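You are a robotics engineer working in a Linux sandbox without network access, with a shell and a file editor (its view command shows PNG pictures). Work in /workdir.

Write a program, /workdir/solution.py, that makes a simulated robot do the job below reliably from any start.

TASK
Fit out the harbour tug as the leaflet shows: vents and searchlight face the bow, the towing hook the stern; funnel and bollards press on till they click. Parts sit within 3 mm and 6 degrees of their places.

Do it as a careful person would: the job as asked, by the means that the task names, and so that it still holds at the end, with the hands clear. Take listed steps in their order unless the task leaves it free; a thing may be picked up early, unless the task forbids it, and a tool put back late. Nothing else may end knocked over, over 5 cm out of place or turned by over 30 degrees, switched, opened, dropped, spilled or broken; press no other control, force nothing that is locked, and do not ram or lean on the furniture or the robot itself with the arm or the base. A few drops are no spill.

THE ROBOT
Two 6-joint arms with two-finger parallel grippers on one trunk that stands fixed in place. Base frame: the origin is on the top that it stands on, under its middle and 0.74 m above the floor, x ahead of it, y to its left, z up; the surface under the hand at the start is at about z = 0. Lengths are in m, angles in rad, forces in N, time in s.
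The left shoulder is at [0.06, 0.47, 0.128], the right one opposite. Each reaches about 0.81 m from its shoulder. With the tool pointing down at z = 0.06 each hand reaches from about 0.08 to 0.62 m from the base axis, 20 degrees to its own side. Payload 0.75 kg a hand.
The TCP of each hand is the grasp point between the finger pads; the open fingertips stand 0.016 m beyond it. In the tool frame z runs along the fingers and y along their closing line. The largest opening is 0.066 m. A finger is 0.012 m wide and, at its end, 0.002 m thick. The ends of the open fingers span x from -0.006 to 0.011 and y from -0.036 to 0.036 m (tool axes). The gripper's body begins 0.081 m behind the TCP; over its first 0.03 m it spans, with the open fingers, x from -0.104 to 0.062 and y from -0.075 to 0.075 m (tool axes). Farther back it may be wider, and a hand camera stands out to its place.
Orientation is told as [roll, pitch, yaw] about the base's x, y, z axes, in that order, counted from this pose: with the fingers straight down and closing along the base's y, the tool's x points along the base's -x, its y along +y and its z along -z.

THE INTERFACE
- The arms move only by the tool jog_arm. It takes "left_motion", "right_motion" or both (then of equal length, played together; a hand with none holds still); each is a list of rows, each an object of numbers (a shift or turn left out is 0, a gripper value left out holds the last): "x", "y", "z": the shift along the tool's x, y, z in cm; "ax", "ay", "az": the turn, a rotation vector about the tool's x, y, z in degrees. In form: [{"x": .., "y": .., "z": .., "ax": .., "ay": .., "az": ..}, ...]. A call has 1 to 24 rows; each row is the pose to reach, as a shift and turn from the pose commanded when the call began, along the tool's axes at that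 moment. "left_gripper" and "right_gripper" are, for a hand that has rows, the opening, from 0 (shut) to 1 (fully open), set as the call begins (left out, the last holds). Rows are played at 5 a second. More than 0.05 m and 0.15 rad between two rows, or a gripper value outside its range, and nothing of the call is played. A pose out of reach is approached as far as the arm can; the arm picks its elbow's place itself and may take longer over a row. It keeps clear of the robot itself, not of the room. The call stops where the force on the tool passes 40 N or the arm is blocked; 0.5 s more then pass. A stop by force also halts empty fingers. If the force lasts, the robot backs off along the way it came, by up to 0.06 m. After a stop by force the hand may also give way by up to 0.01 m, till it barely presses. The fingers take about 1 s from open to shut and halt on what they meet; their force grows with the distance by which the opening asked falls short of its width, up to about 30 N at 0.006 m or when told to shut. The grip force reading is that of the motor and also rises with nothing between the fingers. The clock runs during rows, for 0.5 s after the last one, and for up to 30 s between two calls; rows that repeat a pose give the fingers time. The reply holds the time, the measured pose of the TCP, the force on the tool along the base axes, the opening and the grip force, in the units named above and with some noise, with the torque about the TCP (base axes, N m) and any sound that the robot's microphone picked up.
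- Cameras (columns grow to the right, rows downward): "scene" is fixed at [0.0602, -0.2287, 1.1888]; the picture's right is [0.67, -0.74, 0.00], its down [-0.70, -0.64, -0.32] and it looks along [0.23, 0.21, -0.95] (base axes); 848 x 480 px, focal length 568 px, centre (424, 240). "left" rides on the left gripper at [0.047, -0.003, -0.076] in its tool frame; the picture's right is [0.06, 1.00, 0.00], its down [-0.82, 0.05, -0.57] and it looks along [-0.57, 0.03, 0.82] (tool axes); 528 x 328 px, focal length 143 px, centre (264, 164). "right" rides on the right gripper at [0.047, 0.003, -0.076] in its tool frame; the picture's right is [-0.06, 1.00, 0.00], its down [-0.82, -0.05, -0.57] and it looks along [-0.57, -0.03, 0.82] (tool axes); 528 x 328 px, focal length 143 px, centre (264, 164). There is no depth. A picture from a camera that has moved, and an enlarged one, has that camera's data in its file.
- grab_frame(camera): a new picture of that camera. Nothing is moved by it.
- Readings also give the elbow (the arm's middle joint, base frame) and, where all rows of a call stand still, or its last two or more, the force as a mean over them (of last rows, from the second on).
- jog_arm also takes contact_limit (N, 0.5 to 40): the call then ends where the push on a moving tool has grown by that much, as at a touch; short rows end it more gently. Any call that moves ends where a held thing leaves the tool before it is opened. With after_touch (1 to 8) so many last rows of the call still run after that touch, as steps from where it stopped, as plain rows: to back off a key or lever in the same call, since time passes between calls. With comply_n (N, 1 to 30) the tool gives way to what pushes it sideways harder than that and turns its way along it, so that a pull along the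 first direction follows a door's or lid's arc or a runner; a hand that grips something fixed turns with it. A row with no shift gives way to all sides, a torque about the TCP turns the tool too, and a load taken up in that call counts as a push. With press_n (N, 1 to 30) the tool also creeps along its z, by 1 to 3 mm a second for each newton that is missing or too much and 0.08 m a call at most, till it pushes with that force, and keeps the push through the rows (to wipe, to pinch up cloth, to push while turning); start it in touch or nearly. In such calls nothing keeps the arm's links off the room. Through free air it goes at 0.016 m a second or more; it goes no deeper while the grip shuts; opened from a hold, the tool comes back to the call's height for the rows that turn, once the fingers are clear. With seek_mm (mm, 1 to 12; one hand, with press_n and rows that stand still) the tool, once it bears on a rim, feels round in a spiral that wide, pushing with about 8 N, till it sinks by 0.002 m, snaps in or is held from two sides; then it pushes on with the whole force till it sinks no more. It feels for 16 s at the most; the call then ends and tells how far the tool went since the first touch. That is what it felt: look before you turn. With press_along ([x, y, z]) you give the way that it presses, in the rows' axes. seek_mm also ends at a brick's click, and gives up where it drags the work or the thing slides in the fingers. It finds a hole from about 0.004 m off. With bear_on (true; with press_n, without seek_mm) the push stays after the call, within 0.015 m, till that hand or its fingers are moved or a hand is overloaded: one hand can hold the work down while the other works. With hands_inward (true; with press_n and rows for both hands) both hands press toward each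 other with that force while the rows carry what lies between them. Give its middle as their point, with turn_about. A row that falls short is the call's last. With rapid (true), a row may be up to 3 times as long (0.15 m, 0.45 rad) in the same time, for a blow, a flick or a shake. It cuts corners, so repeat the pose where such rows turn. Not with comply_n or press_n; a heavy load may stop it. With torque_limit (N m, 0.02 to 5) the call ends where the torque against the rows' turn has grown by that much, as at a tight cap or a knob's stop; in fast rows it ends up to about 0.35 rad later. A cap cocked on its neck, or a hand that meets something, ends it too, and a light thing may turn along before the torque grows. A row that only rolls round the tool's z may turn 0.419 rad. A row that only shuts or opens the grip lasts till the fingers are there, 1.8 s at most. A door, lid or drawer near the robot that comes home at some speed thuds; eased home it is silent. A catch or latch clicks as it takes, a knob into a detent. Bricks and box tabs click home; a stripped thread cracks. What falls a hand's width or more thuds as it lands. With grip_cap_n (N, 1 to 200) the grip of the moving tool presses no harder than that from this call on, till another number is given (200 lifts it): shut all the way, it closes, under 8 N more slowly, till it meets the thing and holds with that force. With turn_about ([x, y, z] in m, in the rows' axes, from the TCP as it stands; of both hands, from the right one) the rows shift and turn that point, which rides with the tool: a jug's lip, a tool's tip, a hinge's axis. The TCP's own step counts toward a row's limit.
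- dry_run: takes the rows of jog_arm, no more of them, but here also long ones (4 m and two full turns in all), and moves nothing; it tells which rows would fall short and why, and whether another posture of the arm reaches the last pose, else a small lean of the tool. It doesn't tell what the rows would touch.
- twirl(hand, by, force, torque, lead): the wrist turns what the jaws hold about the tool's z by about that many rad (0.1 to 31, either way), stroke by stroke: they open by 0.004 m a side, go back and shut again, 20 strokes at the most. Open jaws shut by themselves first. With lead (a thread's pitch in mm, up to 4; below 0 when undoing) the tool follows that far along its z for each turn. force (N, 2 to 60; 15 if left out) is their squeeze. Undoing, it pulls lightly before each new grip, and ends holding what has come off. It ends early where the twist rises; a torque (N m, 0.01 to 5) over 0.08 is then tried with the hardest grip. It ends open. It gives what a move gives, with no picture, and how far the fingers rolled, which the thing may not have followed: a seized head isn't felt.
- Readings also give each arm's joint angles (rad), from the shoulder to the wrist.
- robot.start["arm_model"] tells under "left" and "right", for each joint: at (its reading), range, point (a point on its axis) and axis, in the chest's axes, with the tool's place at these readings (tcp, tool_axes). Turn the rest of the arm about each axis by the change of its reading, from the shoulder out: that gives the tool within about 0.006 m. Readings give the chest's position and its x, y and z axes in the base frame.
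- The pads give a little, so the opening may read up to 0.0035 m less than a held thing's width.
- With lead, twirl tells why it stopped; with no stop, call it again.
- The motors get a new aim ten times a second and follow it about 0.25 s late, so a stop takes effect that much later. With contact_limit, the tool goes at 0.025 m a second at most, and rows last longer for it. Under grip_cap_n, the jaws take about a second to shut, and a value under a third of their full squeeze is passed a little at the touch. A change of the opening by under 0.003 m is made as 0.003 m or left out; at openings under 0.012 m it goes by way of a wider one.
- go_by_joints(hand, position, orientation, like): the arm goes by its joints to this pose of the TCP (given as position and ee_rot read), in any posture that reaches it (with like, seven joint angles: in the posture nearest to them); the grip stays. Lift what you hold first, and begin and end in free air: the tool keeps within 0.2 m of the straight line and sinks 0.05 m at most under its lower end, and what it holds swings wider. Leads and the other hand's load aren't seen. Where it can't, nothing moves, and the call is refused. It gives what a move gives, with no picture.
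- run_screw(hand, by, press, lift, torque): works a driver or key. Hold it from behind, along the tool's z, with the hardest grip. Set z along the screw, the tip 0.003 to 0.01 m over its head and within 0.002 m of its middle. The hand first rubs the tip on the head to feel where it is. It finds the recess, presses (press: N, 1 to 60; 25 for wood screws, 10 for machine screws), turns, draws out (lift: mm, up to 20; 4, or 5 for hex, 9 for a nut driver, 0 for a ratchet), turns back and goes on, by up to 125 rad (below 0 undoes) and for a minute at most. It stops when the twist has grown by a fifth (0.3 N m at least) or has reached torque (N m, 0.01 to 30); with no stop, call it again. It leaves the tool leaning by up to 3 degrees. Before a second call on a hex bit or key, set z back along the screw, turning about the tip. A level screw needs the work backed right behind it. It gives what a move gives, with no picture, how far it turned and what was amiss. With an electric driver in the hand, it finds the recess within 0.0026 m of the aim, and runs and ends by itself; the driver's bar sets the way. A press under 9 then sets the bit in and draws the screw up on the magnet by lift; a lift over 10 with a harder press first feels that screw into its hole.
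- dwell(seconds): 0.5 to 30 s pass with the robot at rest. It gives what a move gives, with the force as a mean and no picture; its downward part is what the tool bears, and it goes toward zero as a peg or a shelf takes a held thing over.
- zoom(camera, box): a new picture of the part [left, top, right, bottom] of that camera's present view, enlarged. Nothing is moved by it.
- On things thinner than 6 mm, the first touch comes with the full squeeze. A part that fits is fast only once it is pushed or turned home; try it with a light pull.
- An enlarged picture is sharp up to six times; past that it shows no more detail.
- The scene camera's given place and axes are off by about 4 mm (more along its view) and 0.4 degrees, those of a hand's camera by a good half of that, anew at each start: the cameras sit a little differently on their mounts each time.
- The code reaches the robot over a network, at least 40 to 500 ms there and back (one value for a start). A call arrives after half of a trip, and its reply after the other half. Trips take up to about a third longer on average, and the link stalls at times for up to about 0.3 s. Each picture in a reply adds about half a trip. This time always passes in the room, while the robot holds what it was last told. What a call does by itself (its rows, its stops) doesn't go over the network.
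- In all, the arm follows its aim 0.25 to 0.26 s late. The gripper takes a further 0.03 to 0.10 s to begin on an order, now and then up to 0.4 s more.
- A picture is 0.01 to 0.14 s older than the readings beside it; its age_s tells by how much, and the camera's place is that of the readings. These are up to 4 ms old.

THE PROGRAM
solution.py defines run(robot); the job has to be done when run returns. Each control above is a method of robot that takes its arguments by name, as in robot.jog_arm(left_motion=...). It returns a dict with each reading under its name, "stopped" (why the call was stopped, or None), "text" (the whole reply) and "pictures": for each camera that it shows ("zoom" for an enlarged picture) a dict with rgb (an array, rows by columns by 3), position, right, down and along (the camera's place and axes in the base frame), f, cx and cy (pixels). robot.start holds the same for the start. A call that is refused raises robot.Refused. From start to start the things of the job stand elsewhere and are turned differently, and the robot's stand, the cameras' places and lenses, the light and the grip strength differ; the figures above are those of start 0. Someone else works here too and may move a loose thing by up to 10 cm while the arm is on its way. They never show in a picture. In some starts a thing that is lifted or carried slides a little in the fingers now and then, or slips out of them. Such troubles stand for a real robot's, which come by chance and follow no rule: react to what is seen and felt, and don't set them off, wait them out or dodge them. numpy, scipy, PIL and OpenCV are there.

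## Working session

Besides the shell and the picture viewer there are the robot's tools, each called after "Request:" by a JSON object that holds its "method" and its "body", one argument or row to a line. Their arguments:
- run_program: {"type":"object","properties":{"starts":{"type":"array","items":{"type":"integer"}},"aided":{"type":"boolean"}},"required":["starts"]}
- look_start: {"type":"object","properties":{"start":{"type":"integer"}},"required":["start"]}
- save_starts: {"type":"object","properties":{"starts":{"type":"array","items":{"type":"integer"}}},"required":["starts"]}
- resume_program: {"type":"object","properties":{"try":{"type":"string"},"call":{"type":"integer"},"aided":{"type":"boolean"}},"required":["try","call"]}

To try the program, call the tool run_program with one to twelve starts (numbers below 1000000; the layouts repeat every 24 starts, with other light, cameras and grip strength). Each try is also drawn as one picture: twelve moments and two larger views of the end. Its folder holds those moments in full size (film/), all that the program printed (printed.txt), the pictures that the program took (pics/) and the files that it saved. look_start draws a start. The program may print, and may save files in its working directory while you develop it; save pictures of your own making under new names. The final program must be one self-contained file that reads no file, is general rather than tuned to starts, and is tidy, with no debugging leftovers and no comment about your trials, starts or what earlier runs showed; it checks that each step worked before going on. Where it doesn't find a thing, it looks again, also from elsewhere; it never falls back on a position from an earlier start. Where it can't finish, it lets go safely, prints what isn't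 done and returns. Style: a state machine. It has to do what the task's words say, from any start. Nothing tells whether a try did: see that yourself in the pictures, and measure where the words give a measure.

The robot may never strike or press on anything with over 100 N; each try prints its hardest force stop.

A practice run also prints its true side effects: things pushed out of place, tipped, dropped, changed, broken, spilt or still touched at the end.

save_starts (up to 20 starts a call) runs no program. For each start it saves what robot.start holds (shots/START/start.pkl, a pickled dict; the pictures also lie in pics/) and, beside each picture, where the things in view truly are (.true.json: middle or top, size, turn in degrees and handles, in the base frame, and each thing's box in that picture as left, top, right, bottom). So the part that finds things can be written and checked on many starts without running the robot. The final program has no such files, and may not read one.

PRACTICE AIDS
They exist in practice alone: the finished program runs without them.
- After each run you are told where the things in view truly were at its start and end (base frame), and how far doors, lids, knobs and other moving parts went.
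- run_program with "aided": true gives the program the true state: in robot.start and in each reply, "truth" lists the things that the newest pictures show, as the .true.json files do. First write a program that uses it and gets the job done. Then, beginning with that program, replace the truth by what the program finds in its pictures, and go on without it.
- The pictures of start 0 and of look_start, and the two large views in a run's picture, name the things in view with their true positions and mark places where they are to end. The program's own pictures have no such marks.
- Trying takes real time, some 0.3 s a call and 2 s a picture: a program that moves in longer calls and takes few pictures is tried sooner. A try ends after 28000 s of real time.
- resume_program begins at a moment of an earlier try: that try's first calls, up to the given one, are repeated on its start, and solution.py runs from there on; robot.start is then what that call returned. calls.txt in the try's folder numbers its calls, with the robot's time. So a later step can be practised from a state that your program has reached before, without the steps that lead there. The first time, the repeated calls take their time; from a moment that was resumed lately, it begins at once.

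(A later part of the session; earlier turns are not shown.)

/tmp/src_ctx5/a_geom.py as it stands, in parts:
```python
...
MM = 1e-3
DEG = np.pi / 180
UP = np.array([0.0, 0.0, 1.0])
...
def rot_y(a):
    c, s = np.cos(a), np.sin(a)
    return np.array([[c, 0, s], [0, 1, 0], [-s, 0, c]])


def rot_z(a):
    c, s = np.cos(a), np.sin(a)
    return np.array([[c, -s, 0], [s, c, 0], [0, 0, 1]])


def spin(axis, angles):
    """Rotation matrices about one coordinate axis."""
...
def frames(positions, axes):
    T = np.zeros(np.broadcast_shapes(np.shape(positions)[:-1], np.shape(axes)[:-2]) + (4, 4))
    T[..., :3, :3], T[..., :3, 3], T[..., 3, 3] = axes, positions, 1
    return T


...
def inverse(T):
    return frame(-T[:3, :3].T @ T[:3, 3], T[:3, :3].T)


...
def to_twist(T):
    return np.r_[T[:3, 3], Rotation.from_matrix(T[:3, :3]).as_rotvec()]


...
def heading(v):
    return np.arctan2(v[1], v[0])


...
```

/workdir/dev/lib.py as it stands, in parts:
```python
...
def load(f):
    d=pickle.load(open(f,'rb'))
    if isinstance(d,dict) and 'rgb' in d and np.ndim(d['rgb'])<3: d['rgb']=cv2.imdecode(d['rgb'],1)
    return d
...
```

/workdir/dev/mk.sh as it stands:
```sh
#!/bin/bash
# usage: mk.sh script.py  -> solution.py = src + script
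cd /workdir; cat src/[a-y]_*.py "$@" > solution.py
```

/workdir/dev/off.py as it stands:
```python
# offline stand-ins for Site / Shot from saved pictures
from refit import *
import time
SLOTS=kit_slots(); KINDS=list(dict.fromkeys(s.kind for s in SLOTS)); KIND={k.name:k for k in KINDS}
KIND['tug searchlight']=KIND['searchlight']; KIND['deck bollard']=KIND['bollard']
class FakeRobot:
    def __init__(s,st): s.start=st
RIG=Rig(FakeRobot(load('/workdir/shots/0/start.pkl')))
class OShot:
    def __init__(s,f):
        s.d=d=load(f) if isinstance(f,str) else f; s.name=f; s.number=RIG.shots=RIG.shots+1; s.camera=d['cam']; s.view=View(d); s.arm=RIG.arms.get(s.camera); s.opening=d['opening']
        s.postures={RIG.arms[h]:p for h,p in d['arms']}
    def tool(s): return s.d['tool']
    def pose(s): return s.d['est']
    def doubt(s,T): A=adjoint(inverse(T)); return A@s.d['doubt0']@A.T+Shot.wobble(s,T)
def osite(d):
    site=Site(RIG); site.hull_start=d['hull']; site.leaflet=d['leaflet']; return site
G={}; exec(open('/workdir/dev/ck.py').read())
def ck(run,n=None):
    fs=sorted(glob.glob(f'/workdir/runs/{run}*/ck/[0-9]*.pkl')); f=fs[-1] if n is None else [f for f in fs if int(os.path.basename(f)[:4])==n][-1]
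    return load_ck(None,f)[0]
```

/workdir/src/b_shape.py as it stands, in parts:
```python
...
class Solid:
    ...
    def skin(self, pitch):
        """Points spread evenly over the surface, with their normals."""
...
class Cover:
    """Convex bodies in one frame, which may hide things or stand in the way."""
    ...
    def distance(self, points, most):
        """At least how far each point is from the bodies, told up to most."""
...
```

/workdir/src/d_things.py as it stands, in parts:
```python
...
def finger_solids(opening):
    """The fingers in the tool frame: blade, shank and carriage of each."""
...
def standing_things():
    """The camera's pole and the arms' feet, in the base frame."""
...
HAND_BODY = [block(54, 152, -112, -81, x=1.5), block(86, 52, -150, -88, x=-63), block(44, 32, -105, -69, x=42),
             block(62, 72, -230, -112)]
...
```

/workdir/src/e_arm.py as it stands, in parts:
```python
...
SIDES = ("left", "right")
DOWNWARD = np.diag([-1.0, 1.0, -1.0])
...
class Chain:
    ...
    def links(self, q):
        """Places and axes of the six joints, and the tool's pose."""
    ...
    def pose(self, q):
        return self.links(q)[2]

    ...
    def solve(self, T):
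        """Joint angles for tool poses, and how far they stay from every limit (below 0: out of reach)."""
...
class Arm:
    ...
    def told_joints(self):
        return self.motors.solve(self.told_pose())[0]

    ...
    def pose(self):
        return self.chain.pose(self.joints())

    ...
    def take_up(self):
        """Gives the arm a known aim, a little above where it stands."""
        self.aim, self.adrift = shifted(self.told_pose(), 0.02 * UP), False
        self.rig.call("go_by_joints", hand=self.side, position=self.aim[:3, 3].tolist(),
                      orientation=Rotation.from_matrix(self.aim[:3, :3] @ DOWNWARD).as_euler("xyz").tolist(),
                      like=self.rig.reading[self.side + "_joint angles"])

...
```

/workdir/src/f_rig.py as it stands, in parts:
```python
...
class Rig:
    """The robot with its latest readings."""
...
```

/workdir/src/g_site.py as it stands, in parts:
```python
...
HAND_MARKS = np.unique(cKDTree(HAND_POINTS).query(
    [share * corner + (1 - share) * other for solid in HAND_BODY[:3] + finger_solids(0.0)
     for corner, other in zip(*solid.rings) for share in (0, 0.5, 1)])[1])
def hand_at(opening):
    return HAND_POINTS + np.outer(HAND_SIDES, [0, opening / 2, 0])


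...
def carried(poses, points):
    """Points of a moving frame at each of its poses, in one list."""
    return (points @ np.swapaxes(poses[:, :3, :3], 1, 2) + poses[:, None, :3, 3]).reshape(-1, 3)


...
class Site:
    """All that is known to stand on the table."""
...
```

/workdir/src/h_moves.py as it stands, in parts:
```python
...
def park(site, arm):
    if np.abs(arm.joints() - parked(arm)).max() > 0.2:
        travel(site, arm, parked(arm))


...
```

```bash
cd /workdir; cat src/j_plan.py; grep -n "def hand_\|def arm_\|def stand\|^HAND_\|^def .*finger\|^PAD" src/*.py
```

```text
# ---------------------------------------------------------------- choosing grasps

LEAST_ROOM = -1.5 * MM
SPARE_OPENINGS = np.array([14, 9, 5.5]) * MM
PAD = frame([PAD_MIDDLE * MM, 0, 12 * MM])
# Where room is short the hand may stand askew to a part, which then turns in line with the pads as they close.
SKEW_ANGLES = np.array([(roll, twist) for roll in (0, 11, -11, 22, -22) for twist in (0, 20, -20)]) * DEG
SKEWS = PAD @ frames(np.zeros(3), spin(0, SKEW_ANGLES[:, 0]) @ spin(2, SKEW_ANGLES[:, 1])) @ inverse(PAD)
SKEW_COSTS = np.abs(SKEW_ANGLES) @ [9.0, 4.0]
STAGING_COST, EASY_COST = 3.0, 3.0


def strain(arm, tools):
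    """How awkward tool poses are for an arm; infinite where it can't take them."""
    higher = tools.copy()
    higher[..., 2, 3] += 0.035
    slack = np.minimum(arm.chain.solve(tools)[1], arm.chain.solve(higher)[1])
    lean = np.arccos(np.clip(-tools[..., 2, 2], -1, 1))
    lowest = (tools[..., 2, :3] @ HAND_CORNERS.T).min(-1) + tools[..., 2, 3]
    cost = 0.6 * lean + 2 * lean ** 2 + 8 * np.maximum(0.25 - slack, 0)
    for failed in arm.shunned:
        near = np.linalg.norm(tools[..., :3, 3] - failed[:3, 3], axis=-1) < 0.025
        cost = cost + 2.5 * near * np.exp(8 * ((tools[..., :3, :3] * failed[:3, :3]).sum((-1, -2)) - 3))
    return np.where((slack > 0.02) & (lean < 95 * DEG) & (lowest > 0.008), cost, np.inf)


def tightness(room):
    return (np.maximum(6 * MM - room, 0) / (3 * MM)) ** 2


def girth(model, T):
    """The opening at which the finger blades just clear a part that has the pose T in the tool frame."""
    x, y, z = apply(T, model.points).T / MM
    back = FINGERTIP - z
    between = (back > -1) & (back < 35) & (np.abs(x - PAD_MIDDLE + 0.08 * back) < 6 + 0.28 * back)
    return 2 * (np.abs(y) - 0.1 * np.maximum(back, 0))[between].max(initial=0) * MM


class Access:
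    """How a hand gets at a part: the tool's pose, the opening, and shifts that lead away empty and loaded."""

    def __init__(self, arm, tool, grip, opening, empty, loaded, cost):
        self.arm, self.tool, self.grip, self.opening = arm, tool, grip, opening
        self.empty, self.loaded, self.cost = empty, loaded, cost


class Stance:
    """A pose in which a part is to be taken or left; it is seated if it fits into something there."""

    def __init__(self, room, kind, pose, seated=False, askew=False):
        self.room, self.kind, self.pose, self.seated, self.known = room, kind, pose, seated, {}
        self.skews, self.weight = len(SKEWS) if askew else 1, 1.5 if seated else 1.0

    def own_room(self, tools, opening, pose=None):
        points = carried(inverse(self.pose if pose is None else pose) @ tools, hand_at(opening))
        return (self.kind.model.cover.distance(points, 0.02).reshape(len(tools), -1) - 0.5 * HAND_ROOM).min(1)

    def reachable(self, arm, tool, shifts):
        tools = frames(tool[:3, 3] + shifts, tool[:3, :3])
        postures, slack = arm.chain.solve(tools)
        return tools, np.where(slack > 0, self.room.for_links(arm, postures), -1)

    def leads_out(self, arm, tool, opening, load=None):
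        """Whether the arm can rise into free air from a tool pose."""
        q = arm.chain.solve(tool)[0]
        return any(True for _ in Router(self.room, arm, [q], opening, load, 0.006).ways_up(q, 0.25))

    def way_empty(self, arm, tool, opening):
        """The least room on the way that frees the open hand, and its shift."""
        best = (LEAST_ROOM, None)
        for way in (-tool[:3, 2], UP, unit(UP - tool[:3, 2]))[:3 if tool[2, 2] > -0.99 else 1]:
            for length in (0.045, 0.03, 0.07, 0.1, 0.13):
                tools, links = self.reachable(arm, tool, np.outer(np.linspace(0, length, 9)[1:], way))
                own = self.own_room(tools, opening)
                room = min(links.min(), self.room.for_hand(tools, opening).min(), own.min() + 3 * MM)
                if room <= best[0] and length < 0.04:
                    break
                if room > best[0] and own[-1] > 0.009 and self.leads_out(arm, tools[-1], opening):
                    best = (room, length * way)
                    break
            if best[0] > 5 * MM:
                break
        return best

    def way_loaded(self, arm, tool, grip, width):
        """The shifts that lift the part clear, sideways first if it lies under or hard by something."""
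        sideways = [[reach * rot_z(turn)[:, 0] + 3 * MM * UP] for reach in (0.012, 0.025, 0.045)
                    for turn in np.arange(8) * np.pi / 4]
        held = tool @ grip
        start = self.room.for_load(held[None], self.kind.model, floor=False)[0]
        for first in [[]] + sideways * (not self.seated):
            corners = [0 * UP] + first + [sum(first) + (self.kind.entry * self.seated + 0.025) * UP]
            shifts = np.concatenate([np.linspace(a, b, 5)[1:] for a, b in zip(corners, corners[1:])])
            rooms = self.room.for_load(frames(held[:3, 3] + shifts, held[:3, :3]), self.kind.model, floor=False)
            if not self.seated and (rooms < np.minimum(start - 0.5 * MM + 0.1 * np.linalg.norm(shifts, axis=1), 3 * MM)).any():
                continue
            tools, links = self.reachable(arm, tool, shifts)
            if min(links.min(), self.room.for_hand(tools, width).min()) > LEAST_ROOM and self.leads_out(
                    arm, tools[-1], width, (self.kind.model, grip)):
                return corners[1:]
        return None

    def access(self, arm, tool, grip, width):
        """The best way for a hand to get at the part from a tool pose, to hold it with a grip, or None."""
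        least = max(girth(self.kind.model, inverse(tool) @ self.pose), width)
        if least > FULL_OPENING - 4 * MM or self.own_room(np.eye(4)[None], width + 3.2 * MM, grip)[0] < 0:
            return None
        openings, best, loaded = np.unique(np.clip(least + SPARE_OPENINGS, 0.013, FULL_OPENING))[::-1], None, None
        for opening in openings:
            cost = (openings[0] - opening) / (8 * MM)
            room = self.room.for_hand(tool[None], opening)[0]
            if room < LEAST_ROOM or best and best.cost <= cost + tightness(room):
                continue
            on_the_way, empty = self.way_empty(arm, tool, opening)
            loaded = loaded or empty is not None and self.way_loaded(arm, tool, grip, width)
            if loaded is None:
                return None
            cost += tightness(min(room, on_the_way)) + 1.5 * (len(loaded or ()) > 1)
            if empty is not None and (not best or cost < best.cost):
                best = Access(arm, tool, grip, opening, empty, loaded, cost)
        return best

    def best_access(self, arm, tools, grips, width, extras=0.0, bounds=None):
        """The best access from any of some tool poses, which have extra costs and are known to cost their bounds."""
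        costs, best = strain(arm, tools) + extras, None
        bounds = costs if bounds is None else bounds
        for k in np.argsort(bounds)[:min(np.isfinite(bounds).sum(), 10)]:
            if best and best.cost <= bounds[k] + 0.3:
                break
            access = self.access(arm, tools[k], grips[k], width)
            if access:
                access.cost += costs[k]
                best = access if not best or access.cost < best.cost else best
        return best

    def access_with(self, arm, grip, width):
        """The best access for a part that is held already."""
        tools = self.pose @ self.kind.equals @ inverse(grip)
        return self.best_access(arm, tools, [grip] * len(tools), width)

    def bounds(self, arm):
        """The least that each grasp can cost at each skew, by a rough check."""
        if arm not in self.known:
            tools = self.pose @ self.kind.grasps[:, None] @ SKEWS[:self.skews]
            costs = strain(arm, tools) + SKEW_COSTS[:self.skews]
            near = np.isfinite(costs)
            openings = np.broadcast_to(self.kind.widths[:, None], near.shape)[near] + SPARE_OPENINGS[-1]
            rooms = self.room.roughly_for_hand(tools[near], np.minimum(openings, FULL_OPENING))
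            costs[near] += np.where(rooms > LEAST_ROOM, tightness(rooms), np.inf)
            self.known[arm] = costs
        return self.known[arm]

    def family_bounds(self, arm):
        """For each grasp that heads a family, the least that any grasp in it can cost."""
        bounds = np.full(len(self.kind.grasps), np.inf)
        np.minimum.at(bounds, self.kind.families, self.weight * self.bounds(arm).min(1))
        return bounds

    def family_access(self, arm, family):
        if (arm, family) not in self.known:
            members = self.kind.families == family
            grasps = self.kind.grasps[members]
            self.known[arm, family] = self.best_access(
                arm, (self.pose @ grasps[:, None] @ SKEWS[:self.skews]).reshape(-1, 4, 4),
                np.repeat(np.linalg.inv(grasps), self.skews, 0), self.kind.widths[family],
                np.tile(SKEW_COSTS[:self.skews], len(grasps)), self.bounds(arm)[members].ravel())
        return self.known[arm, family]


class Move:
    """One pick and place with a grasp of a certain family."""

    def __init__(self, thing, target, family, take, leave):
        self.thing, self.target, self.take, self.leave = thing, target, take, leave
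        self.arm, self.width = take.arm, thing.kind.widths[family]
        self.cost = thing.kind.costs[family] + take.cost + target.weight * leave.cost


def by_cost(arms, stances, most):
    """Arms and families of grasps, in the order of the least that they can cost at all of some stances."""
    bounds = np.array([sum(stance.family_bounds(arm) for stance in stances) + stances[0].kind.costs for arm in arms])
    for index in np.argsort(bounds, axis=None)[:min(most, np.isfinite(bounds).sum())]:
        yield bounds.flat[index], arms[index // bounds.shape[1]], index % bounds.shape[1]


def best_move(arms, thing, source, target, limit=np.inf):
    """The cheapest move between two stances that costs less than the limit, or None."""
    best = None
    for bound, arm, family in by_cost(arms, (source, target), 80):
        if bound >= (best.cost - 0.3 if best else limit):
            break
        take = source.family_access(arm, family)
        leave = take and target.family_access(arm, family)
        move = leave and Move(thing, target, family, take, leave)
        if move and move.cost < (best.cost if best else limit):
            best = move
    return best


def workable(arms, stance, count):
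    """Some arms and families of grasps that can get at a stance, with their costs, the cheapest first."""
    found = []
    for bound, arm, family in by_cost(arms, [stance], 120):
        if len(found) >= count and bound > min(entry[0] for entry in found) - 0.3:
            break
        access = stance.family_access(arm, family)
        if access:
            found.append((access.cost + stance.kind.costs[family], arm, family))
    return sorted(found, key=lambda entry: entry[0])[:count]


def least_cost(arms, stance):
    return min((cost for cost, _, _ in workable(arms, stance, 1)), default=np.inf)


def source_of(arms, room, thing):
    """A part's stance where it is, with skewed grasps if no plain one is easy."""
    plain = Stance(room, thing.kind, thing.pose)
    return plain if least_cost(arms, plain) < EASY_COST else Stance(room, thing.kind, thing.pose, askew=True)


def free_places(site, thing, keep_clear):
    """Some places spread over the open table where a part could be left, and what speaks against each."""
    places = np.stack(np.meshgrid(np.arange(0.03, 0.53, 0.02), np.arange(-0.42, 0.43, 0.02), [0.0]), -1).reshape(-1, 3)
    hull, cover = site.hull()[:3, 3], Cover(site.solids([thing]) + list(keep_clear))
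    places = places[(places[:, 0] < hull[0] + 0.05) | (np.abs(places[:, 1] - hull[1]) > 0.25)]
    radius = np.linalg.norm(thing.model.size[:2]) / 2
    spare = np.min([cover.distance(places + z * UP, radius + 0.08) for z in (0.012, 0.04, 0.07)], 0) - radius
    costs = np.where(spare > 0.012, 25 * (0.08 - spare) + np.linalg.norm(places - thing.middle(), axis=1), np.inf)
    costs += 30 * np.maximum(np.linalg.norm([places - arm.chain.base[:3, 3] for arm in site.rig.arms.values()], axis=2).min(0) - 0.47, 0)
    found = []
    while len(found) < 10 and np.isfinite(costs.min()):
        found.append((costs.min(), places[costs.argmin()]))
        costs[np.linalg.norm(places - found[-1][1], axis=1) < 0.09] = np.inf
    return found


def stages(site, thing, rest, stances, keep_clear):
    """Poses of a part in one rest on the open table, each with the least that moves to some stances can cost."""
    kind, places = thing.kind, free_places(site, thing, keep_clear)
    turns = spin(2, np.arange(12) * np.pi / 6 / (kind.turns if abs(rest[2, 2]) > 0.99 else 1))
    poses = np.array([frame(place, turn) @ rest for _, place in places for turn in turns]).reshape(-1, 4, 4)
    tools = rest @ kind.grasps
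    clear = (tools[:, 2, 2] < 0.1) & (Room([]).roughly_for_hand(tools, kind.widths + SPARE_OPENINGS[-1]) > LEAST_ROOM)
    least = np.full((len(stances), len(poses)), np.inf)
    for arm in site.rig.arms.values():
        bounds = np.array([stance.family_bounds(arm) + kind.costs for stance in stances])[:, kind.families]
        useful = clear & np.isfinite(bounds).any(0)
        strains = strain(arm, poses[:, None] @ kind.grasps[useful])
        least = np.minimum(least, (bounds[:, None, useful] + strains).min(2, initial=np.inf))
    costs = least.sum(0) + np.repeat([cost for cost, _ in places], len(turns))
    return [(cost, pose) for cost, pose in zip(costs, poses) if cost < np.inf]


def move_by_stages(site, thing, source, target, limit=np.inf, keep_clear=()):
    """The first of two moves that take a part to its target by way of the table, and their cost together."""
    kind, arms, best = thing.kind, list(site.rig.arms.values()), None
    rests = [rest for rest in kind.rests if rest[2, 2] > (-0.2 if thing.fallen() or kind.clicks else 0.9)]
    found = [entry for rest in rests for entry in stages(site, thing, rest, (source, target), keep_clear)]
    tried = []
    for bound, pose in sorted(found, key=lambda entry: entry[0]):
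        if len(tried) > (5 if best else 15) or bound > limit + 0.5:
            break
        if sum(gap(pose, other)[0] < 0.03 for other in tried) < 3:
            tried.append(pose)
            second = best_move(arms, thing, Stance(target.room, kind, pose), target, limit)
            first = second and best_move(arms, thing, source, Stance(source.room, kind, pose), limit - second.cost)
            if first:
                best, limit = first, first.cost + second.cost
    return best, limit


def move_aside(site, thing, source, keep_clear=()):
    """A move that takes a part to a free place, as upright as it can be turned."""
    for rest in sorted(thing.kind.rests, key=lambda rest: -rest[2, 2]):
        for _, pose in sorted(stages(site, thing, rest, [source], keep_clear), key=lambda entry: entry[0])[:24:4]:
            move = best_move(list(site.rig.arms.values()), thing, source, Stance(source.room, thing.kind, pose))
            if move:
                return move
    return None


def plan(site, kind):
    """The next move that brings a part of a kind toward a slot, what it costs to get there, and the slot."""
    arms, best = list(site.rig.arms.values()), (None, np.inf, None)
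    sources = {thing: source_of(arms, Room(site.solids([thing])), thing) for thing in site.loose(kind)}
    room = Room(site.solids(list(sources)))
    pairs = itertools.product(sources.items(), [(slot, Stance(room, kind, site.place_of(slot), True)) for slot in site.slots_for(kind)])
    pairs = sorted(pairs, key=lambda pair: min((bound for bound, _, _ in by_cost(arms, (pair[0][1], pair[1][1]), 1)), default=np.inf))
    for (thing, source), (slot, target) in pairs:
        move = best_move(arms, thing, source, target, best[1] - 0.3)
        best = (move, move.cost, slot) if move else best
    for (thing, source), (slot, target) in pairs:
        staging = STAGING_COST * (1 + thing.moves)
        if best[1] < staging + 4 * kind.clicks or best[0] and not best[0].target.seated:
            break
        move, cost = move_by_stages(site, thing, source, target, best[1] - staging)
        best = (move, cost + staging, slot) if move else best
    return best


def fetch(site, thing, keep_clear=()):
    """A move that takes a part to where it will be easy to fit from."""
    slot = site.slots_for(thing.kind)[-1]
    source = source_of(list(site.rig.arms.values()), Room(site.solids([thing])), thing)
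    target = Stance(Room(site.solids([thing], slot)), thing.kind, site.place_of(slot), True)
    return move_by_stages(site, thing, source, target, np.inf, keep_clear)[0] or move_aside(site, thing, source, keep_clear)


def make_room(site, thing):
    """A move that takes away a loose part which keeps the hand from another, if that helps much."""
    arms, others = list(site.rig.arms.values()), [other for other in site.loose() if other is not thing]
    alone = source_of(arms, Room(site.solids(site.loose())), thing)
    now = least_cost(arms, source_of(arms, Room(site.solids([thing])), thing))
    for cost, arm, family in workable(arms, alone, 4):
        take = alone.family_access(arm, family)
        tools = frames(take.tool[:3, 3] + np.linspace(0 * UP, take.empty, 6), take.tool[:3, :3])
        rooms = [Room(other.model.placed(other.pose)).for_hand(tools, take.opening, floor=False).min() for other in others]
        swept_out = [(solid, tool) for tool in tools[::5] for solid in HAND_BODY + finger_solids(take.opening)]
        for k in np.argsort(rooms) if cost < now - STAGING_COST else ():
            move = rooms[k] < 5 * MM and fetch(site, others[k], swept_out)
            if move and move.take.cost < now:
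                return move
    return None


def forestall(site, thing):
    """A move that is needed now because the parts fitted meanwhile would keep the hand from a part, or None."""
    arms, slot = list(site.rig.arms.values()), site.slots_for(thing.kind)[-1]
    gone = [other for other in site.loose() if site.slots_for(other.kind)[-1].step < slot.step] + [thing]
    later = least_cost(arms, source_of(arms, Room(site.solids(gone, slot)), thing))
    if later < EASY_COST + 1:
        return None
    now = least_cost(arms, source_of(arms, Room(site.solids([thing])), thing))
    alone = least_cost(arms, source_of(arms, Room(site.solids(site.loose())), thing))
    if alone > later - STAGING_COST:
        return None
    return make_room(site, thing) or (fetch(site, thing) if now < later - 1 else None)


def place_for_load(site, arm, width):
    """A stance on the open table, and its access, in which the part can be left that an arm holds."""
    thing, room = arm.load, Room(site.solids())
    places = free_places(site, thing, ())
    for rest in sorted(thing.kind.rests, key=lambda rest: -rest[2, 2]):
        poses = np.array([frame(place, turn) @ rest for _, place in places for turn in spin(2, np.arange(12) * np.pi / 6)])
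        strains = strain(arm, poses[:, None] @ thing.kind.equals @ inverse(thing.grip)).min(1)
        costs = strains + np.repeat([cost for cost, _ in places], 12)
        for k in np.argsort(costs)[:min(8, (strains < 2 * EASY_COST).sum())]:
            stance = Stance(room, thing.kind, poses[k])
            access = stance.access_with(arm, thing.grip, width)
            if access:
                return stance, access
    return None, None


def way_to_press(site, thing):
    """The best access for shut fingers to the top of a part that stands in its seat, or None."""
    top = apply(thing.pose, thing.model.high * UP)
    leans = [rot_z(turn) @ rot_y(lean) @ rot_z(twist) @ DOWNWARD for lean in (0, 0.12, 0.25) for turn in np.arange(12) * np.pi / 6
             for twist in ((0,) if lean == 0 else (0, np.pi / 2, np.pi, -np.pi / 2))]
    tools = frames(top - np.array(leans) @ [PAD_MIDDLE * MM, 0, FINGERTIP * MM], np.array(leans))
    stance, found = Stance(Room(site.solids([thing])), thing.kind, thing.pose), []
    for arm in site.rig.arms.values():
        costs = strain(arm, tools) + tightness(stance.room.roughly_for_hand(tools, np.zeros(len(tools))))
        costs += np.linalg.norm(top - arm.chain.base[:3, 3]) * 4
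        for k in np.argsort(costs)[:min(4, np.isfinite(costs).sum())]:
            room, empty = stance.way_empty(arm, shifted(tools[k], 6 * MM * UP), 0.0)
            if empty is not None:
                found.append(Access(arm, tools[k], None, 0.0, empty, None, costs[k] + tightness(room)))
    return min(found, key=lambda access: access.cost, default=None)
src/d_things.py:185:def finger_solids(opening):
src/d_things.py:196:def finger_model(opening):
src/d_things.py:203:def standing_things():
src/d_things.py:215:HAND_BODY = [block(54, 152, -112, -81, x=1.5), block(86, 52, -150, -88, x=-63), block(44, 32, -105, -69, x=42),
src/g_site.py:5:def hand_points():
src/g_site.py:16:HAND_POINTS, HAND_ROOM, HAND_SIDES = hand_points()
src/g_site.py:17:HAND_CORNERS = np.concatenate([solid.corners for solid in HAND_BODY[:3]])
src/g_site.py:18:HAND_MARKS = np.unique(cKDTree(HAND_POINTS).query(
src/g_site.py:23:def hand_at(opening):
src/g_site.py:27:def arm_solids(arm, q, opening):
src/j_plan.py:6:PAD = frame([PAD_MIDDLE * MM, 0, 12 * MM])
```

```bash
cd /workdir; sed -n 180,217p src/d_things.py; cat > dev/rD.py <<'E'

import pickle,time
def run(robot):
    rig=Rig(robot); site=Site(rig)
    for arm in rig.arms.values(): arm.take_up()
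    for arm in rig.arms.values(): park(site,arm)
    rng=np.random.default_rng(int(abs(robot.start['left_position'][0])*1e6)); out=[]; t0=time.time()
    while time.time()-t0<200:
        arm=rig.arms[rng.choice(SIDES)]; b=arm.motors.base[:3,3]; s=-np.sign(b[1])
        r,a=rng.uniform(.11,.3),rng.uniform(-.3,1.8)
        p=np.array([b[0]+r*np.cos(a),b[1]+s*r*np.sin(a),rng.uniform(.015,.05)])
        R=rot_z(rng.uniform(0,7))@rot_y(rng.uniform(0,1)**1.5*1.05)@rot_z(rng.uniform(0,7))@DOWNWARD
        T=frames(p+np.outer(np.r_[.2,.16,np.arange(.13,-.001,-.01)],UP),R); q,slack=arm.motors.solve(T)
        if slack.min()<-.05 or np.hypot(*(arm.motors.links(q[-1])[0][3]-b)[:2])>.33: continue
        mid=arm.motors.pose(np.linspace(arm.told_joints(),q[0],8)[1:-1])
        rows=[]
        for P in np.r_[mid,T]:
            tw=to_twist(inverse(arm.aim)@P); rows.append(dict(zip(("x","y","z","ax","ay","az"),np.r_[tw[:3]*100,tw[3:]/DEG].tolist())))
        try: rep=robot.dry_run(**{arm.side+'_motion':rows}); text=rep['text']
        except robot.Refused as e: text='REFUSED '+str(e)
        out.append((arm.side,np.r_[mid,T],text))
        if len(out)<4: print(text[:600])
    pickle.dump(out,open('dry.pkl','wb')); print(len(out))
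E
dev/mk.sh dev/rD.py
```

```text
                  turned([(foot, shaft), (neck, shaft)], "black", sides=24, seams=(0, 1)),
                  turned([(neck, shaft), (brim, cap), (brim_top, cap), (height, crown)], "black", sides=24, seams=(0,))],
                 [drawn_lines(oval(0, bore), -UP, crease=2.0, tone=[0.58] * 3)])


def finger_solids(opening):
    """The fingers in the tool frame: blade, shank and carriage of each."""
    sections = ((16.3, -1.7, 8.5, 0, 0.8), (-19.2, -14.4, 15.6, 3.5, 13.2), (-45, -23, 26, 5, 24), (-81, -26, 29, 2, 41))
    solids = []
    for side in (1, -1):
        rings = [oblong(z, front - back, thick, (front + back) / 2, side * (opening / MM / 2 + inset + thick / 2))
                 for z, back, front, inset, thick in sections]
        solids += [Solid(rings[k:k + 2], crease=0.3) for k in range(3)]
    return solids


def finger_model(opening):
    solids = finger_solids(opening)
    model = Model(solids[::3], bulk=solids[1:3] + solids[4:])
    model.edges[(model.edges[:, 2] < 0) & (model.edges[:, 5] < 0), 13:15] = 0
    return model


def standing_things():
    """The camera's pole and the arms' feet, in the base frame."""
    pole = frame([0, 0, 0.09], rot_y(-17 * DEG))
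    solids = [turned([(0, 104), (45, 104)], sides=12), turned([(45, 100), (100, 84)], sides=8),
              turned([(0, 52), (700, 52)], sides=8, place=pole)]
    for y in (470, -470):
        solids += [turned([(0, 212), (12, 212)], x=60, y=y, sides=12), turned([(12, 136), (85, 136)], x=60, y=y, sides=12),
                   turned([(85, 112), (165, 112)], x=60, y=y, sides=12), block(150, 124, 0, 65, x=-50, y=y)]
    return [(solid, np.eye(4)) for solid in solids]


HULL, LEAFLET = hull_model(), leaflet_model()
HAND_BODY = [block(54, 152, -112, -81, x=1.5), block(86, 52, -150, -88, x=-63), block(44, 32, -105, -69, x=42),
             block(62, 72, -230, -112)]
LINK = block(76, 84, -35, 335)
```

Request:
{"method": "run_program", "body": {
  "starts": [0,3]
}}

```text
start 0: the program ran to its end; ended at 157 s after 1299 calls; force stops 0; side effects: none; picture: runs/023_start0/film.png
truly, at the start (base frame, m): ballast weight middle [0.018, 0.192, 0.011], turned -165.0 degrees; drive motor middle [0.306, 0.299, 0.014], turned -124.0 degrees; battery pack middle [0.329, -0.242, 0.013], turned 24.0 degrees; radio receiver middle [0.201, 0.097, 0.011], turned -62.0 degrees; engine casing middle [0.361, 0.419, 0.023], turned 109.0 degrees; cowl vent middle [0.075, 0.16, 0.021], turned -115.0 degrees; cowl vent middle [0.468, 0.276, 0.021], turned -164.0 degrees; deckhouse middle [0.553, -0.135, 0.025], turned -80.0 degrees; wheelhouse middle [0.54, -0.328, 0.02], turned -83.0 degrees; wheelhouse roof middle [0.331, -0.337, 0.01], turned 64.0 degrees; tug searchlight middle [0.018, -0.122, 0.013], turned -95.0 degrees; mast middle [0.463, 0.027, 0.065], turned 172.0 degrees; anchor winch middle [0.205, -0.11, 0.015], turned 132.0 degrees; towing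 post middle [0.526, 0.216, 0.014], turned -101.0 degrees; lifeboat middle [0.524, 0.418, 0.013], turned -30.0 degrees; funnel middle [0.169, 0.249, 0.016], turned 69.0 degrees
truly, at the end (base frame, m): ballast weight middle [0.018, 0.192, 0.011], turned -165.0 degrees; drive motor middle [0.306, 0.299, 0.014], turned -124.0 degrees; battery pack middle [0.329, -0.242, 0.013], turned 24.0 degrees; radio receiver middle [0.201, 0.097, 0.011], turned -62.0 degrees; engine casing middle [0.361, 0.419, 0.023], turned 109.0 degrees; cowl vent middle [0.075, 0.16, 0.021], turned -115.0 degrees; cowl vent middle [0.468, 0.276, 0.021], turned -164.0 degrees; deckhouse middle [0.553, -0.135, 0.025], turned -80.0 degrees; wheelhouse middle [0.54, -0.328, 0.02], turned -83.0 degrees; wheelhouse roof middle [0.331, -0.337, 0.01], turned 64.0 degrees; tug searchlight middle [0.018, -0.122, 0.013], turned -95.0 degrees; mast middle [0.463, 0.027, 0.065], turned 172.0 degrees; anchor winch middle [0.205, -0.11, 0.015], turned 132.0 degrees; towing post middle [0.526, 0.216, 0.014], turned -101.0 degrees; lifeboat middle [0.524, 0.418, 0.013], turned -30.0 degrees; funnel middle [0.169, 0.249, 0.016], turned 69.0 degrees
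every row is in reach
right hand would fall short: row 17, 18, 19, 20, 21, 22 (row 17: the arm would meet the robot's body; short by 0.012 m and 0.0 rad; no clear posture reaches the last pose from here)
left hand would fall short: row 22 (row 22: the arm would meet the robot's body; short by 0.004 m and 0.0 rad; no clear posture reaches the last pose from here; it does with the tool turned by [0.052, 0.262, -0.035] rad about the base axes)
1295

start 3: the program ran to its end; ended at 111 s after 1581 calls; force stops 0; side effects: none; picture: runs/023_start3/film.png
truly, at the start (base frame, m): ballast weight middle [0.126, -0.041, 0.011], turned 2.0 degrees; drive motor middle [0.334, 0.391, 0.014], turned -112.0 degrees; battery pack middle [0.254, -0.283, 0.013], turned -47.0 degrees; radio receiver middle [0.207, 0.166, 0.011], turned -1.0 degrees; engine casing middle [0.133, 0.069, 0.023], turned 71.0 degrees; cowl vent middle [0.271, 0.173, 0.021], turned 54.0 degrees; cowl vent middle [0.39, 0.397, 0.021], turned -38.0 degrees; deckhouse middle [0.567, -0.317, 0.025], turned 107.0 degrees; wheelhouse middle [0.124, -0.124, 0.02], turned 12.0 degrees; wheelhouse roof middle [0.254, -0.036, 0.01], turned 88.0 degrees; tug searchlight middle [0.491, -0.192, 0.013], turned -92.0 degrees; mast middle [0.365, -0.206, 0.065], turned -151.0 degrees; anchor winch middle [0.504, -0.14, 0.015], turned 140.0 degrees; towing post middle [0.27, 0.126, 0.014], turned -21.0 degrees; lifeboat middle [0.09, 0.341, 0.013], turned 33.0 degrees; funnel middle [0.477, 0.124, 0.016], turned 153.0 degrees
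truly, at the end (base frame, m): ballast weight middle [0.126, -0.041, 0.011], turned 2.0 degrees; drive motor middle [0.334, 0.391, 0.014], turned -112.0 degrees; battery pack middle [0.254, -0.283, 0.013], turned -47.0 degrees; radio receiver middle [0.207, 0.166, 0.011], turned -1.0 degrees; engine casing middle [0.133, 0.069, 0.023], turned 71.0 degrees; cowl vent middle [0.271, 0.173, 0.021], turned 54.0 degrees; cowl vent middle [0.39, 0.397, 0.021], turned -38.0 degrees; deckhouse middle [0.567, -0.317, 0.025], turned 107.0 degrees; wheelhouse middle [0.124, -0.124, 0.02], turned 12.0 degrees; wheelhouse roof middle [0.254, -0.036, 0.01], turned 88.0 degrees; tug searchlight middle [0.491, -0.192, 0.013], turned -92.0 degrees; mast middle [0.365, -0.206, 0.065], turned -151.0 degrees; anchor winch middle [0.504, -0.14, 0.015], turned 140.0 degrees; towing post middle [0.27, 0.126, 0.014], turned -21.0 degrees; lifeboat middle [0.09, 0.341, 0.013], turned 33.0 degrees; funnel middle [0.477, 0.124, 0.016], turned 153.0 degrees
every row is in reach
left hand would fall short: row 5, 6, 7, 8, 9, 10, 11, 12, 13, 14, 15, 16, 17, 18, 19, 20, 21, 22 (row 5: joint 6 at its end (1 is at the shoulder); short by 0.011 m and 0.89 rad; no clear posture reaches the last pose from here; it does with the tool turned by [0.262, 0.0, 0.017] rad about the base axes)
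every row is in reach
1577
```

```bash
cd /workdir; cat > dev/s1.py <<'E'
from off import *
import re,collections
D=[x for f in glob.glob('runs/023*/dry.pkl') for x in pickle.load(open(f,'rb'))]
C=collections.Counter(); X=[]
for side,T,text in D:
    m=re.search(r'\(row (\d+): (.*?); short by ([\d.]+) m and ([\d.]+) rad',text)
    key=re.sub(r'\d+','N',m.group(2)) if m else text[:40]; C[key]+=1
    ch=RIG.arms[side].motors
    if not m:
        if 'every' in text: X.append((side,T[-1],0,-1))
    elif 'meet' in m.group(2) and int(m.group(1))>8:
        k=int(m.group(1))-1; X.append((side,T[k],1,float(m.group(3)))); X.append((side,T[k-1],0,0))
print(C)
pickle.dump(X,open('/tmp/selfc.pkl','wb'))
print(sum(x[2] for x in X),len(X))
E
python3 dev/s1.py
```

```text
Counter({'every row is in reach': 1803, "the arm would meet the robot's body": 745, 'joint N at its end (N is at the shoulder)': 324})
745 3293
```

```bash
cd /workdir; cat > dev/s2.py <<'E'
from off import *
X=pickle.load(open('/tmp/selfc.pkl','rb'))
y=np.array([x[2] for x in X]); short=np.array([x[3] for x in X])
Q=np.array([RIG.arms[s].motors.solve(T)[0] for s,T,_,_ in X]); TT=np.array([x[1] for x in X]); B=np.array([RIG.arms[s].motors.base[:3,3] for s,_,_,_ in X])
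PL=np.array([RIG.arms[s].motors.links(q)[0] for (s,_,_,_),q in zip(X,Q)])
def seg(p,a,b):
    d=b-a; t=np.clip(((p-a)*d).sum(-1)/(d*d).sum(-1),0,1); return np.linalg.norm(p-a-t[...,None]*d,axis=-1)
cov=Cover(standing_things()[3:])
def best_thr(f):
    o=np.argsort(f); c=np.cumsum(y[o]); err=(np.arange(1,len(f)+1)-c)+(y.sum()-c); k=err.argmin(); return round(f[o][k]*1e3,1),err[k]
if __name__=='__main__':
    F={}
    for k,s in enumerate(HAND_BODY+finger_solids(.066)[:3]):
        P=np.r_[s.skin(.012)[0],s.corners]
        if k>3: P=np.r_[P,P*[1,-1,1]]
        W=carried(TT,P).reshape(len(TT),-1,3)
        F[f'h{k} base']=cov.distance(W.reshape(-1,3),.15).reshape(len(TT),-1).min(1)
        F[f'h{k} axis']=seg(W,(B*[1,1,0])[:,None],B[:,None]).min(1)
        F[f'h{k} upper']=seg(W,PL[:,1][:,None],PL[:,2][:,None]).min(1)
    for z in (0,-.05,-.1,-.15,-.2):
        p=TT[:,:3,3]+z*TT[:,:3,2]; F[f'z{z} axis']=seg(p,B*[1,1,0],B); F[f'z{z} upper']=seg(p,PL[:,1],PL[:,2])
    F['elbow']=-Q[:,2]
    for k,f in F.items(): print(k,best_thr(f),np.percentile(f[y==0],[0,1,5]).round(3),np.percentile(f[y==1],[50,90]).round(3))
E
python3 dev/s2.py
```

```text
h0 base (np.float32(16.9), np.int64(649)) [-0.01   0.004  0.017] [0.027 0.053]
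h0 axis (np.float64(83.6), np.int64(671)) [0.046 0.065 0.076] [0.091 0.121]
h0 upper (np.float64(78.6), np.int64(688)) [0.042 0.06  0.074] [0.089 0.115]
h1 base (np.float32(-21.5), np.int64(741)) [-0.024 -0.005  0.026] [0.067 0.089]
h1 axis (np.float64(35.6), np.int64(738)) [0.029 0.049 0.087] [0.135 0.163]
h1 upper (np.float64(34.0), np.int64(737)) [0.028 0.044 0.084] [0.134 0.162]
h2 base (np.float32(4.4), np.int64(729)) [-0.019  0.007  0.026] [0.064 0.091]
h2 axis (np.float64(65.2), np.int64(735)) [0.037 0.067 0.092] [0.131 0.164]
h2 upper (np.float64(73.1), np.int64(735)) [0.037 0.067 0.091] [0.13  0.164]
h3 base (np.float32(45.8), np.int64(651)) [0.007 0.023 0.039] [0.048 0.081]
h3 axis (np.float64(109.9), np.int64(689)) [0.07  0.093 0.11 ] [0.122 0.153]
h3 upper (np.float64(106.5), np.int64(700)) [0.064 0.088 0.107] [0.12  0.144]
h4 base (np.float32(23.0), np.int64(711)) [0.003 0.011 0.021] [0.031 0.044]
h4 axis (np.float64(84.3), np.int64(739)) [0.059 0.069 0.082] [0.102 0.135]
h4 upper (np.float64(59.9), np.int64(745)) [0.059 0.069 0.082] [0.106 0.154]
h5 base (np.float32(27.3), np.int64(721)) [-0.01  -0.002  0.015] [0.03  0.043]
h5 axis (np.float64(71.2), np.int64(716)) [0.05  0.058 0.074] [0.093 0.117]
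h5 upper (np.float64(71.2), np.int64(719)) [0.05  0.058 0.073] [0.093 0.128]
h6 base (np.float32(10.8), np.int64(715)) [-0.013 -0.004  0.008] [0.026 0.045]
h6 axis (np.float64(71.1), np.int64(700)) [0.047 0.057 0.071] [0.087 0.112]
h6 upper (np.float64(71.4), np.int64(707)) [0.042 0.056 0.07 ] [0.087 0.112]
z0 axis (np.float64(115.6), np.int64(742)) [0.11  0.113 0.121] [0.141 0.18 ]
z0 upper (np.float64(110.8), np.int64(746)) [0.111 0.116 0.125] [0.149 0.199]
z-0.05 axis (np.float64(121.9), np.int64(719)) [0.102 0.117 0.128] [0.145 0.173]
z-0.05 upper (np.float64(121.9), np.int64(722)) [0.102 0.117 0.128] [0.146 0.177]
z-0.1 axis (np.float64(139.9), np.int64(684)) [0.106 0.132 0.142] [0.156 0.181]
z-0.1 upper (np.float64(139.8), np.int64(686)) [0.105 0.131 0.142] [0.156 0.18 ]
z-0.15 axis (np.float64(153.8), np.int64(722)) [0.115 0.142 0.16 ] [0.177 0.209]
z-0.15 upper (np.float64(163.8), np.int64(711)) [0.115 0.141 0.159] [0.174 0.199]
z-0.2 axis (np.float64(116.6), np.int64(745)) [0.113 0.151 0.175] [0.208 0.248]
z-0.2 upper (np.float64(113.2), np.int64(745)) [0.11  0.144 0.166] [0.194 0.224]
elbow (np.float64(-2950.6), np.int64(745)) [-2.961 -2.835 -2.75 ] [-2.635 -2.495]
```

```bash
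cd /workdir; cat > dev/s3.py <<'E'
from s2 import *
sols=HAND_BODY+finger_solids(.066)[:3]
sw=np.array([heading(p[3]-p[0]) for p in PL]); sg=np.array([1 if x[0]=='right' else -1 for x in X])
rows=[]
for k,s in enumerate(sols):
    P=np.r_[s.skin(.008)[0],s.corners]
    if k>3: P=np.r_[P,P*[1,-1,1]]
    W=carried(TT,P).reshape(len(TT),-1,3)-(B*[1,1,0])[:,None]
    Wr=W@spin(2,sw)
    im=np.full((300,220+300+300,3),255,np.uint8)
    ok=Wr[y==0].reshape(-1,3); r=np.hypot(ok[:,0],ok[:,1]); m=(r<.2)&(ok[:,2]<.29)&(ok[:,2]>0)
    im[(299-ok[m,2]*1000).astype(int),(r[m]*1000).astype(int)]=0
    for z0,z1,x0 in ((.03,.085,220),(.085,.2,520)):
        m=(np.abs(ok[:,:2]).max(1)<.149)&(ok[:,2]>z0)&(ok[:,2]<z1)
        im[(150-ok[m,1]*1000).astype(int),(x0+150+ok[m,0]*1000).astype(int)]=0
        cv2.circle(im,(x0+150,150),68 if z0<.05 else 56,(0,0,255),1)
    cv2.polylines(im,[np.int32([[106,299],[106,287],[68,287],[68,214],[56,214],[56,134],[0,134]])],False,(0,0,255),1)
    cv2.putText(im,f'h{k}',(3,14),0,.5,(255,0,0),1); rows.append(im)
rows.append(rows[0]*0+255)
cv2.imwrite('t1.png',np.hstack([np.vstack(rows[:4]),np.vstack(rows[4:])]))
E
python3 dev/s3.py
```

```text
(no output)
```

View /workdir/t1.png

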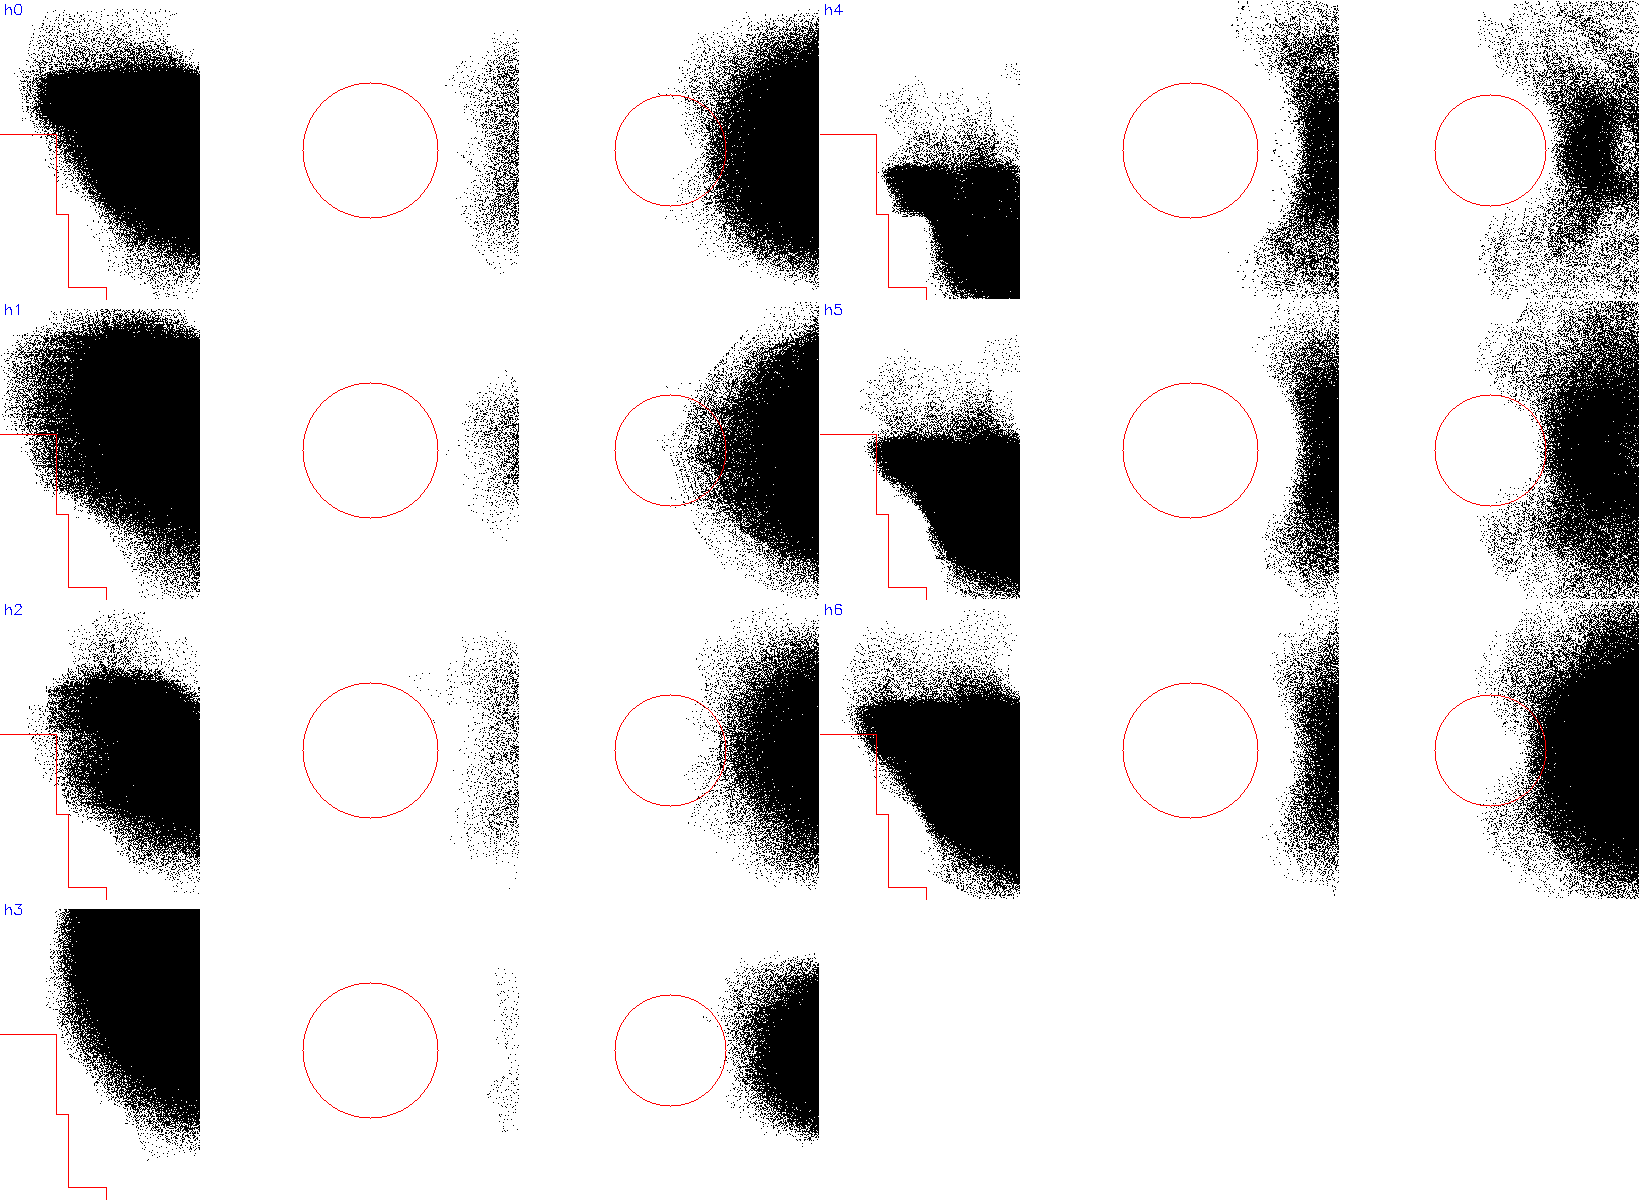

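```bash
cd /workdir; cat > dev/s4.py <<'E'
from s2 import *
from scipy.optimize import minimize
sg=np.array([1 if x[0]=='right' else -1 for x in X])
def local(P): return (carried(TT,P).reshape(len(TT),-1,3)-(B*[1,1,0])[:,None])*np.c_[np.ones(len(sg)),sg,np.ones(len(sg))][:,None]*1e3
def cyl(W,R,H,x=0):
    a,b=np.hypot(W[...,0]-x,W[...,1])-R,W[...,2]-H
    return np.hypot(np.maximum(a,0),np.maximum(b,0))+np.minimum(np.maximum(a,b),0)
def box(W,a,b,H):
    d=np.stack([W[...,0]-a,np.abs(W[...,1])-b,W[...,2]-H]); return np.linalg.norm(np.maximum(d,0),axis=0)+np.minimum(d.max(0),0)
def fit(f,p0,name):
    def loss(p): return np.logaddexp(0,(2*y-1)*f(p)/1.5).mean()
    r=minimize(loss,p0,method='Nelder-Mead',options=dict(maxfev=700,adaptive=True)); d=f(r.x)
    print(name,r.x.round(1),round(r.fun,3),'err',((d<0)!=y).sum(),'fail pct',np.percentile(d[y==1],[50,90,99,100]).round(1),'pass',np.percentile(d[y==0],[0,1,5]).round(1),flush=True); return r.x
zs=np.array([16,0,-20,-45,-81,-112,-150,-200])
WA=local(np.outer(np.linspace(16,-200,55),UP)*MM); za=np.linspace(16,-200,55)
fit(lambda p:(cyl(WA,p[0],p[1])-np.interp(-za,-zs,np.r_[20,p[2:]])).min(1),[105,80,30,35,40,50,50,50,40],'axis cyl')
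fit(lambda p:(box(WA,p[0],p[0],p[1])-np.interp(-za,-zs,np.r_[20,p[2:]])).min(1),[90,80,30,35,40,50,50,50,40],'axis box')
WH=local(hand_at(.066)[HAND_MARKS])
fit(lambda p:(cyl(WH,p[0],p[1])-p[2]).min(1),[100,80,10],'hand cyl')
fit(lambda p:(box(WH,p[0],p[1],p[2])-p[3]).min(1),[100,100,80,10],'hand box')
E
python3 dev/s4.py
```

```text
axis cyl [102.8  70.6  34.6  54.9  29.8  79.3  24.9  52.9  24.9] 1.138 err 641 fail pct [-1.7  8.8 36.9 56.6] pass [-32.1 -22.1 -10.7]
axis box [102.8  66.7  36.   29.6  18.7  68.1  27.2  45.5  59.4] 1.58 err 729 fail pct [-0.2 17.8 44.4 67.3] pass [-45.4 -22.7  -9.6]
hand cyl [105.5  75.2   9.4] 0.403 err 405 fail pct [-2.9  3.  28.5 46.3] pass [-20.2  -6.2  -1.8]
hand box [146.  136.7 123.7 -39.8] 0.624 err 539 fail pct [-1.8  6.5 27.6 41. ] pass [-17.1 -10.3  -4. ]
```

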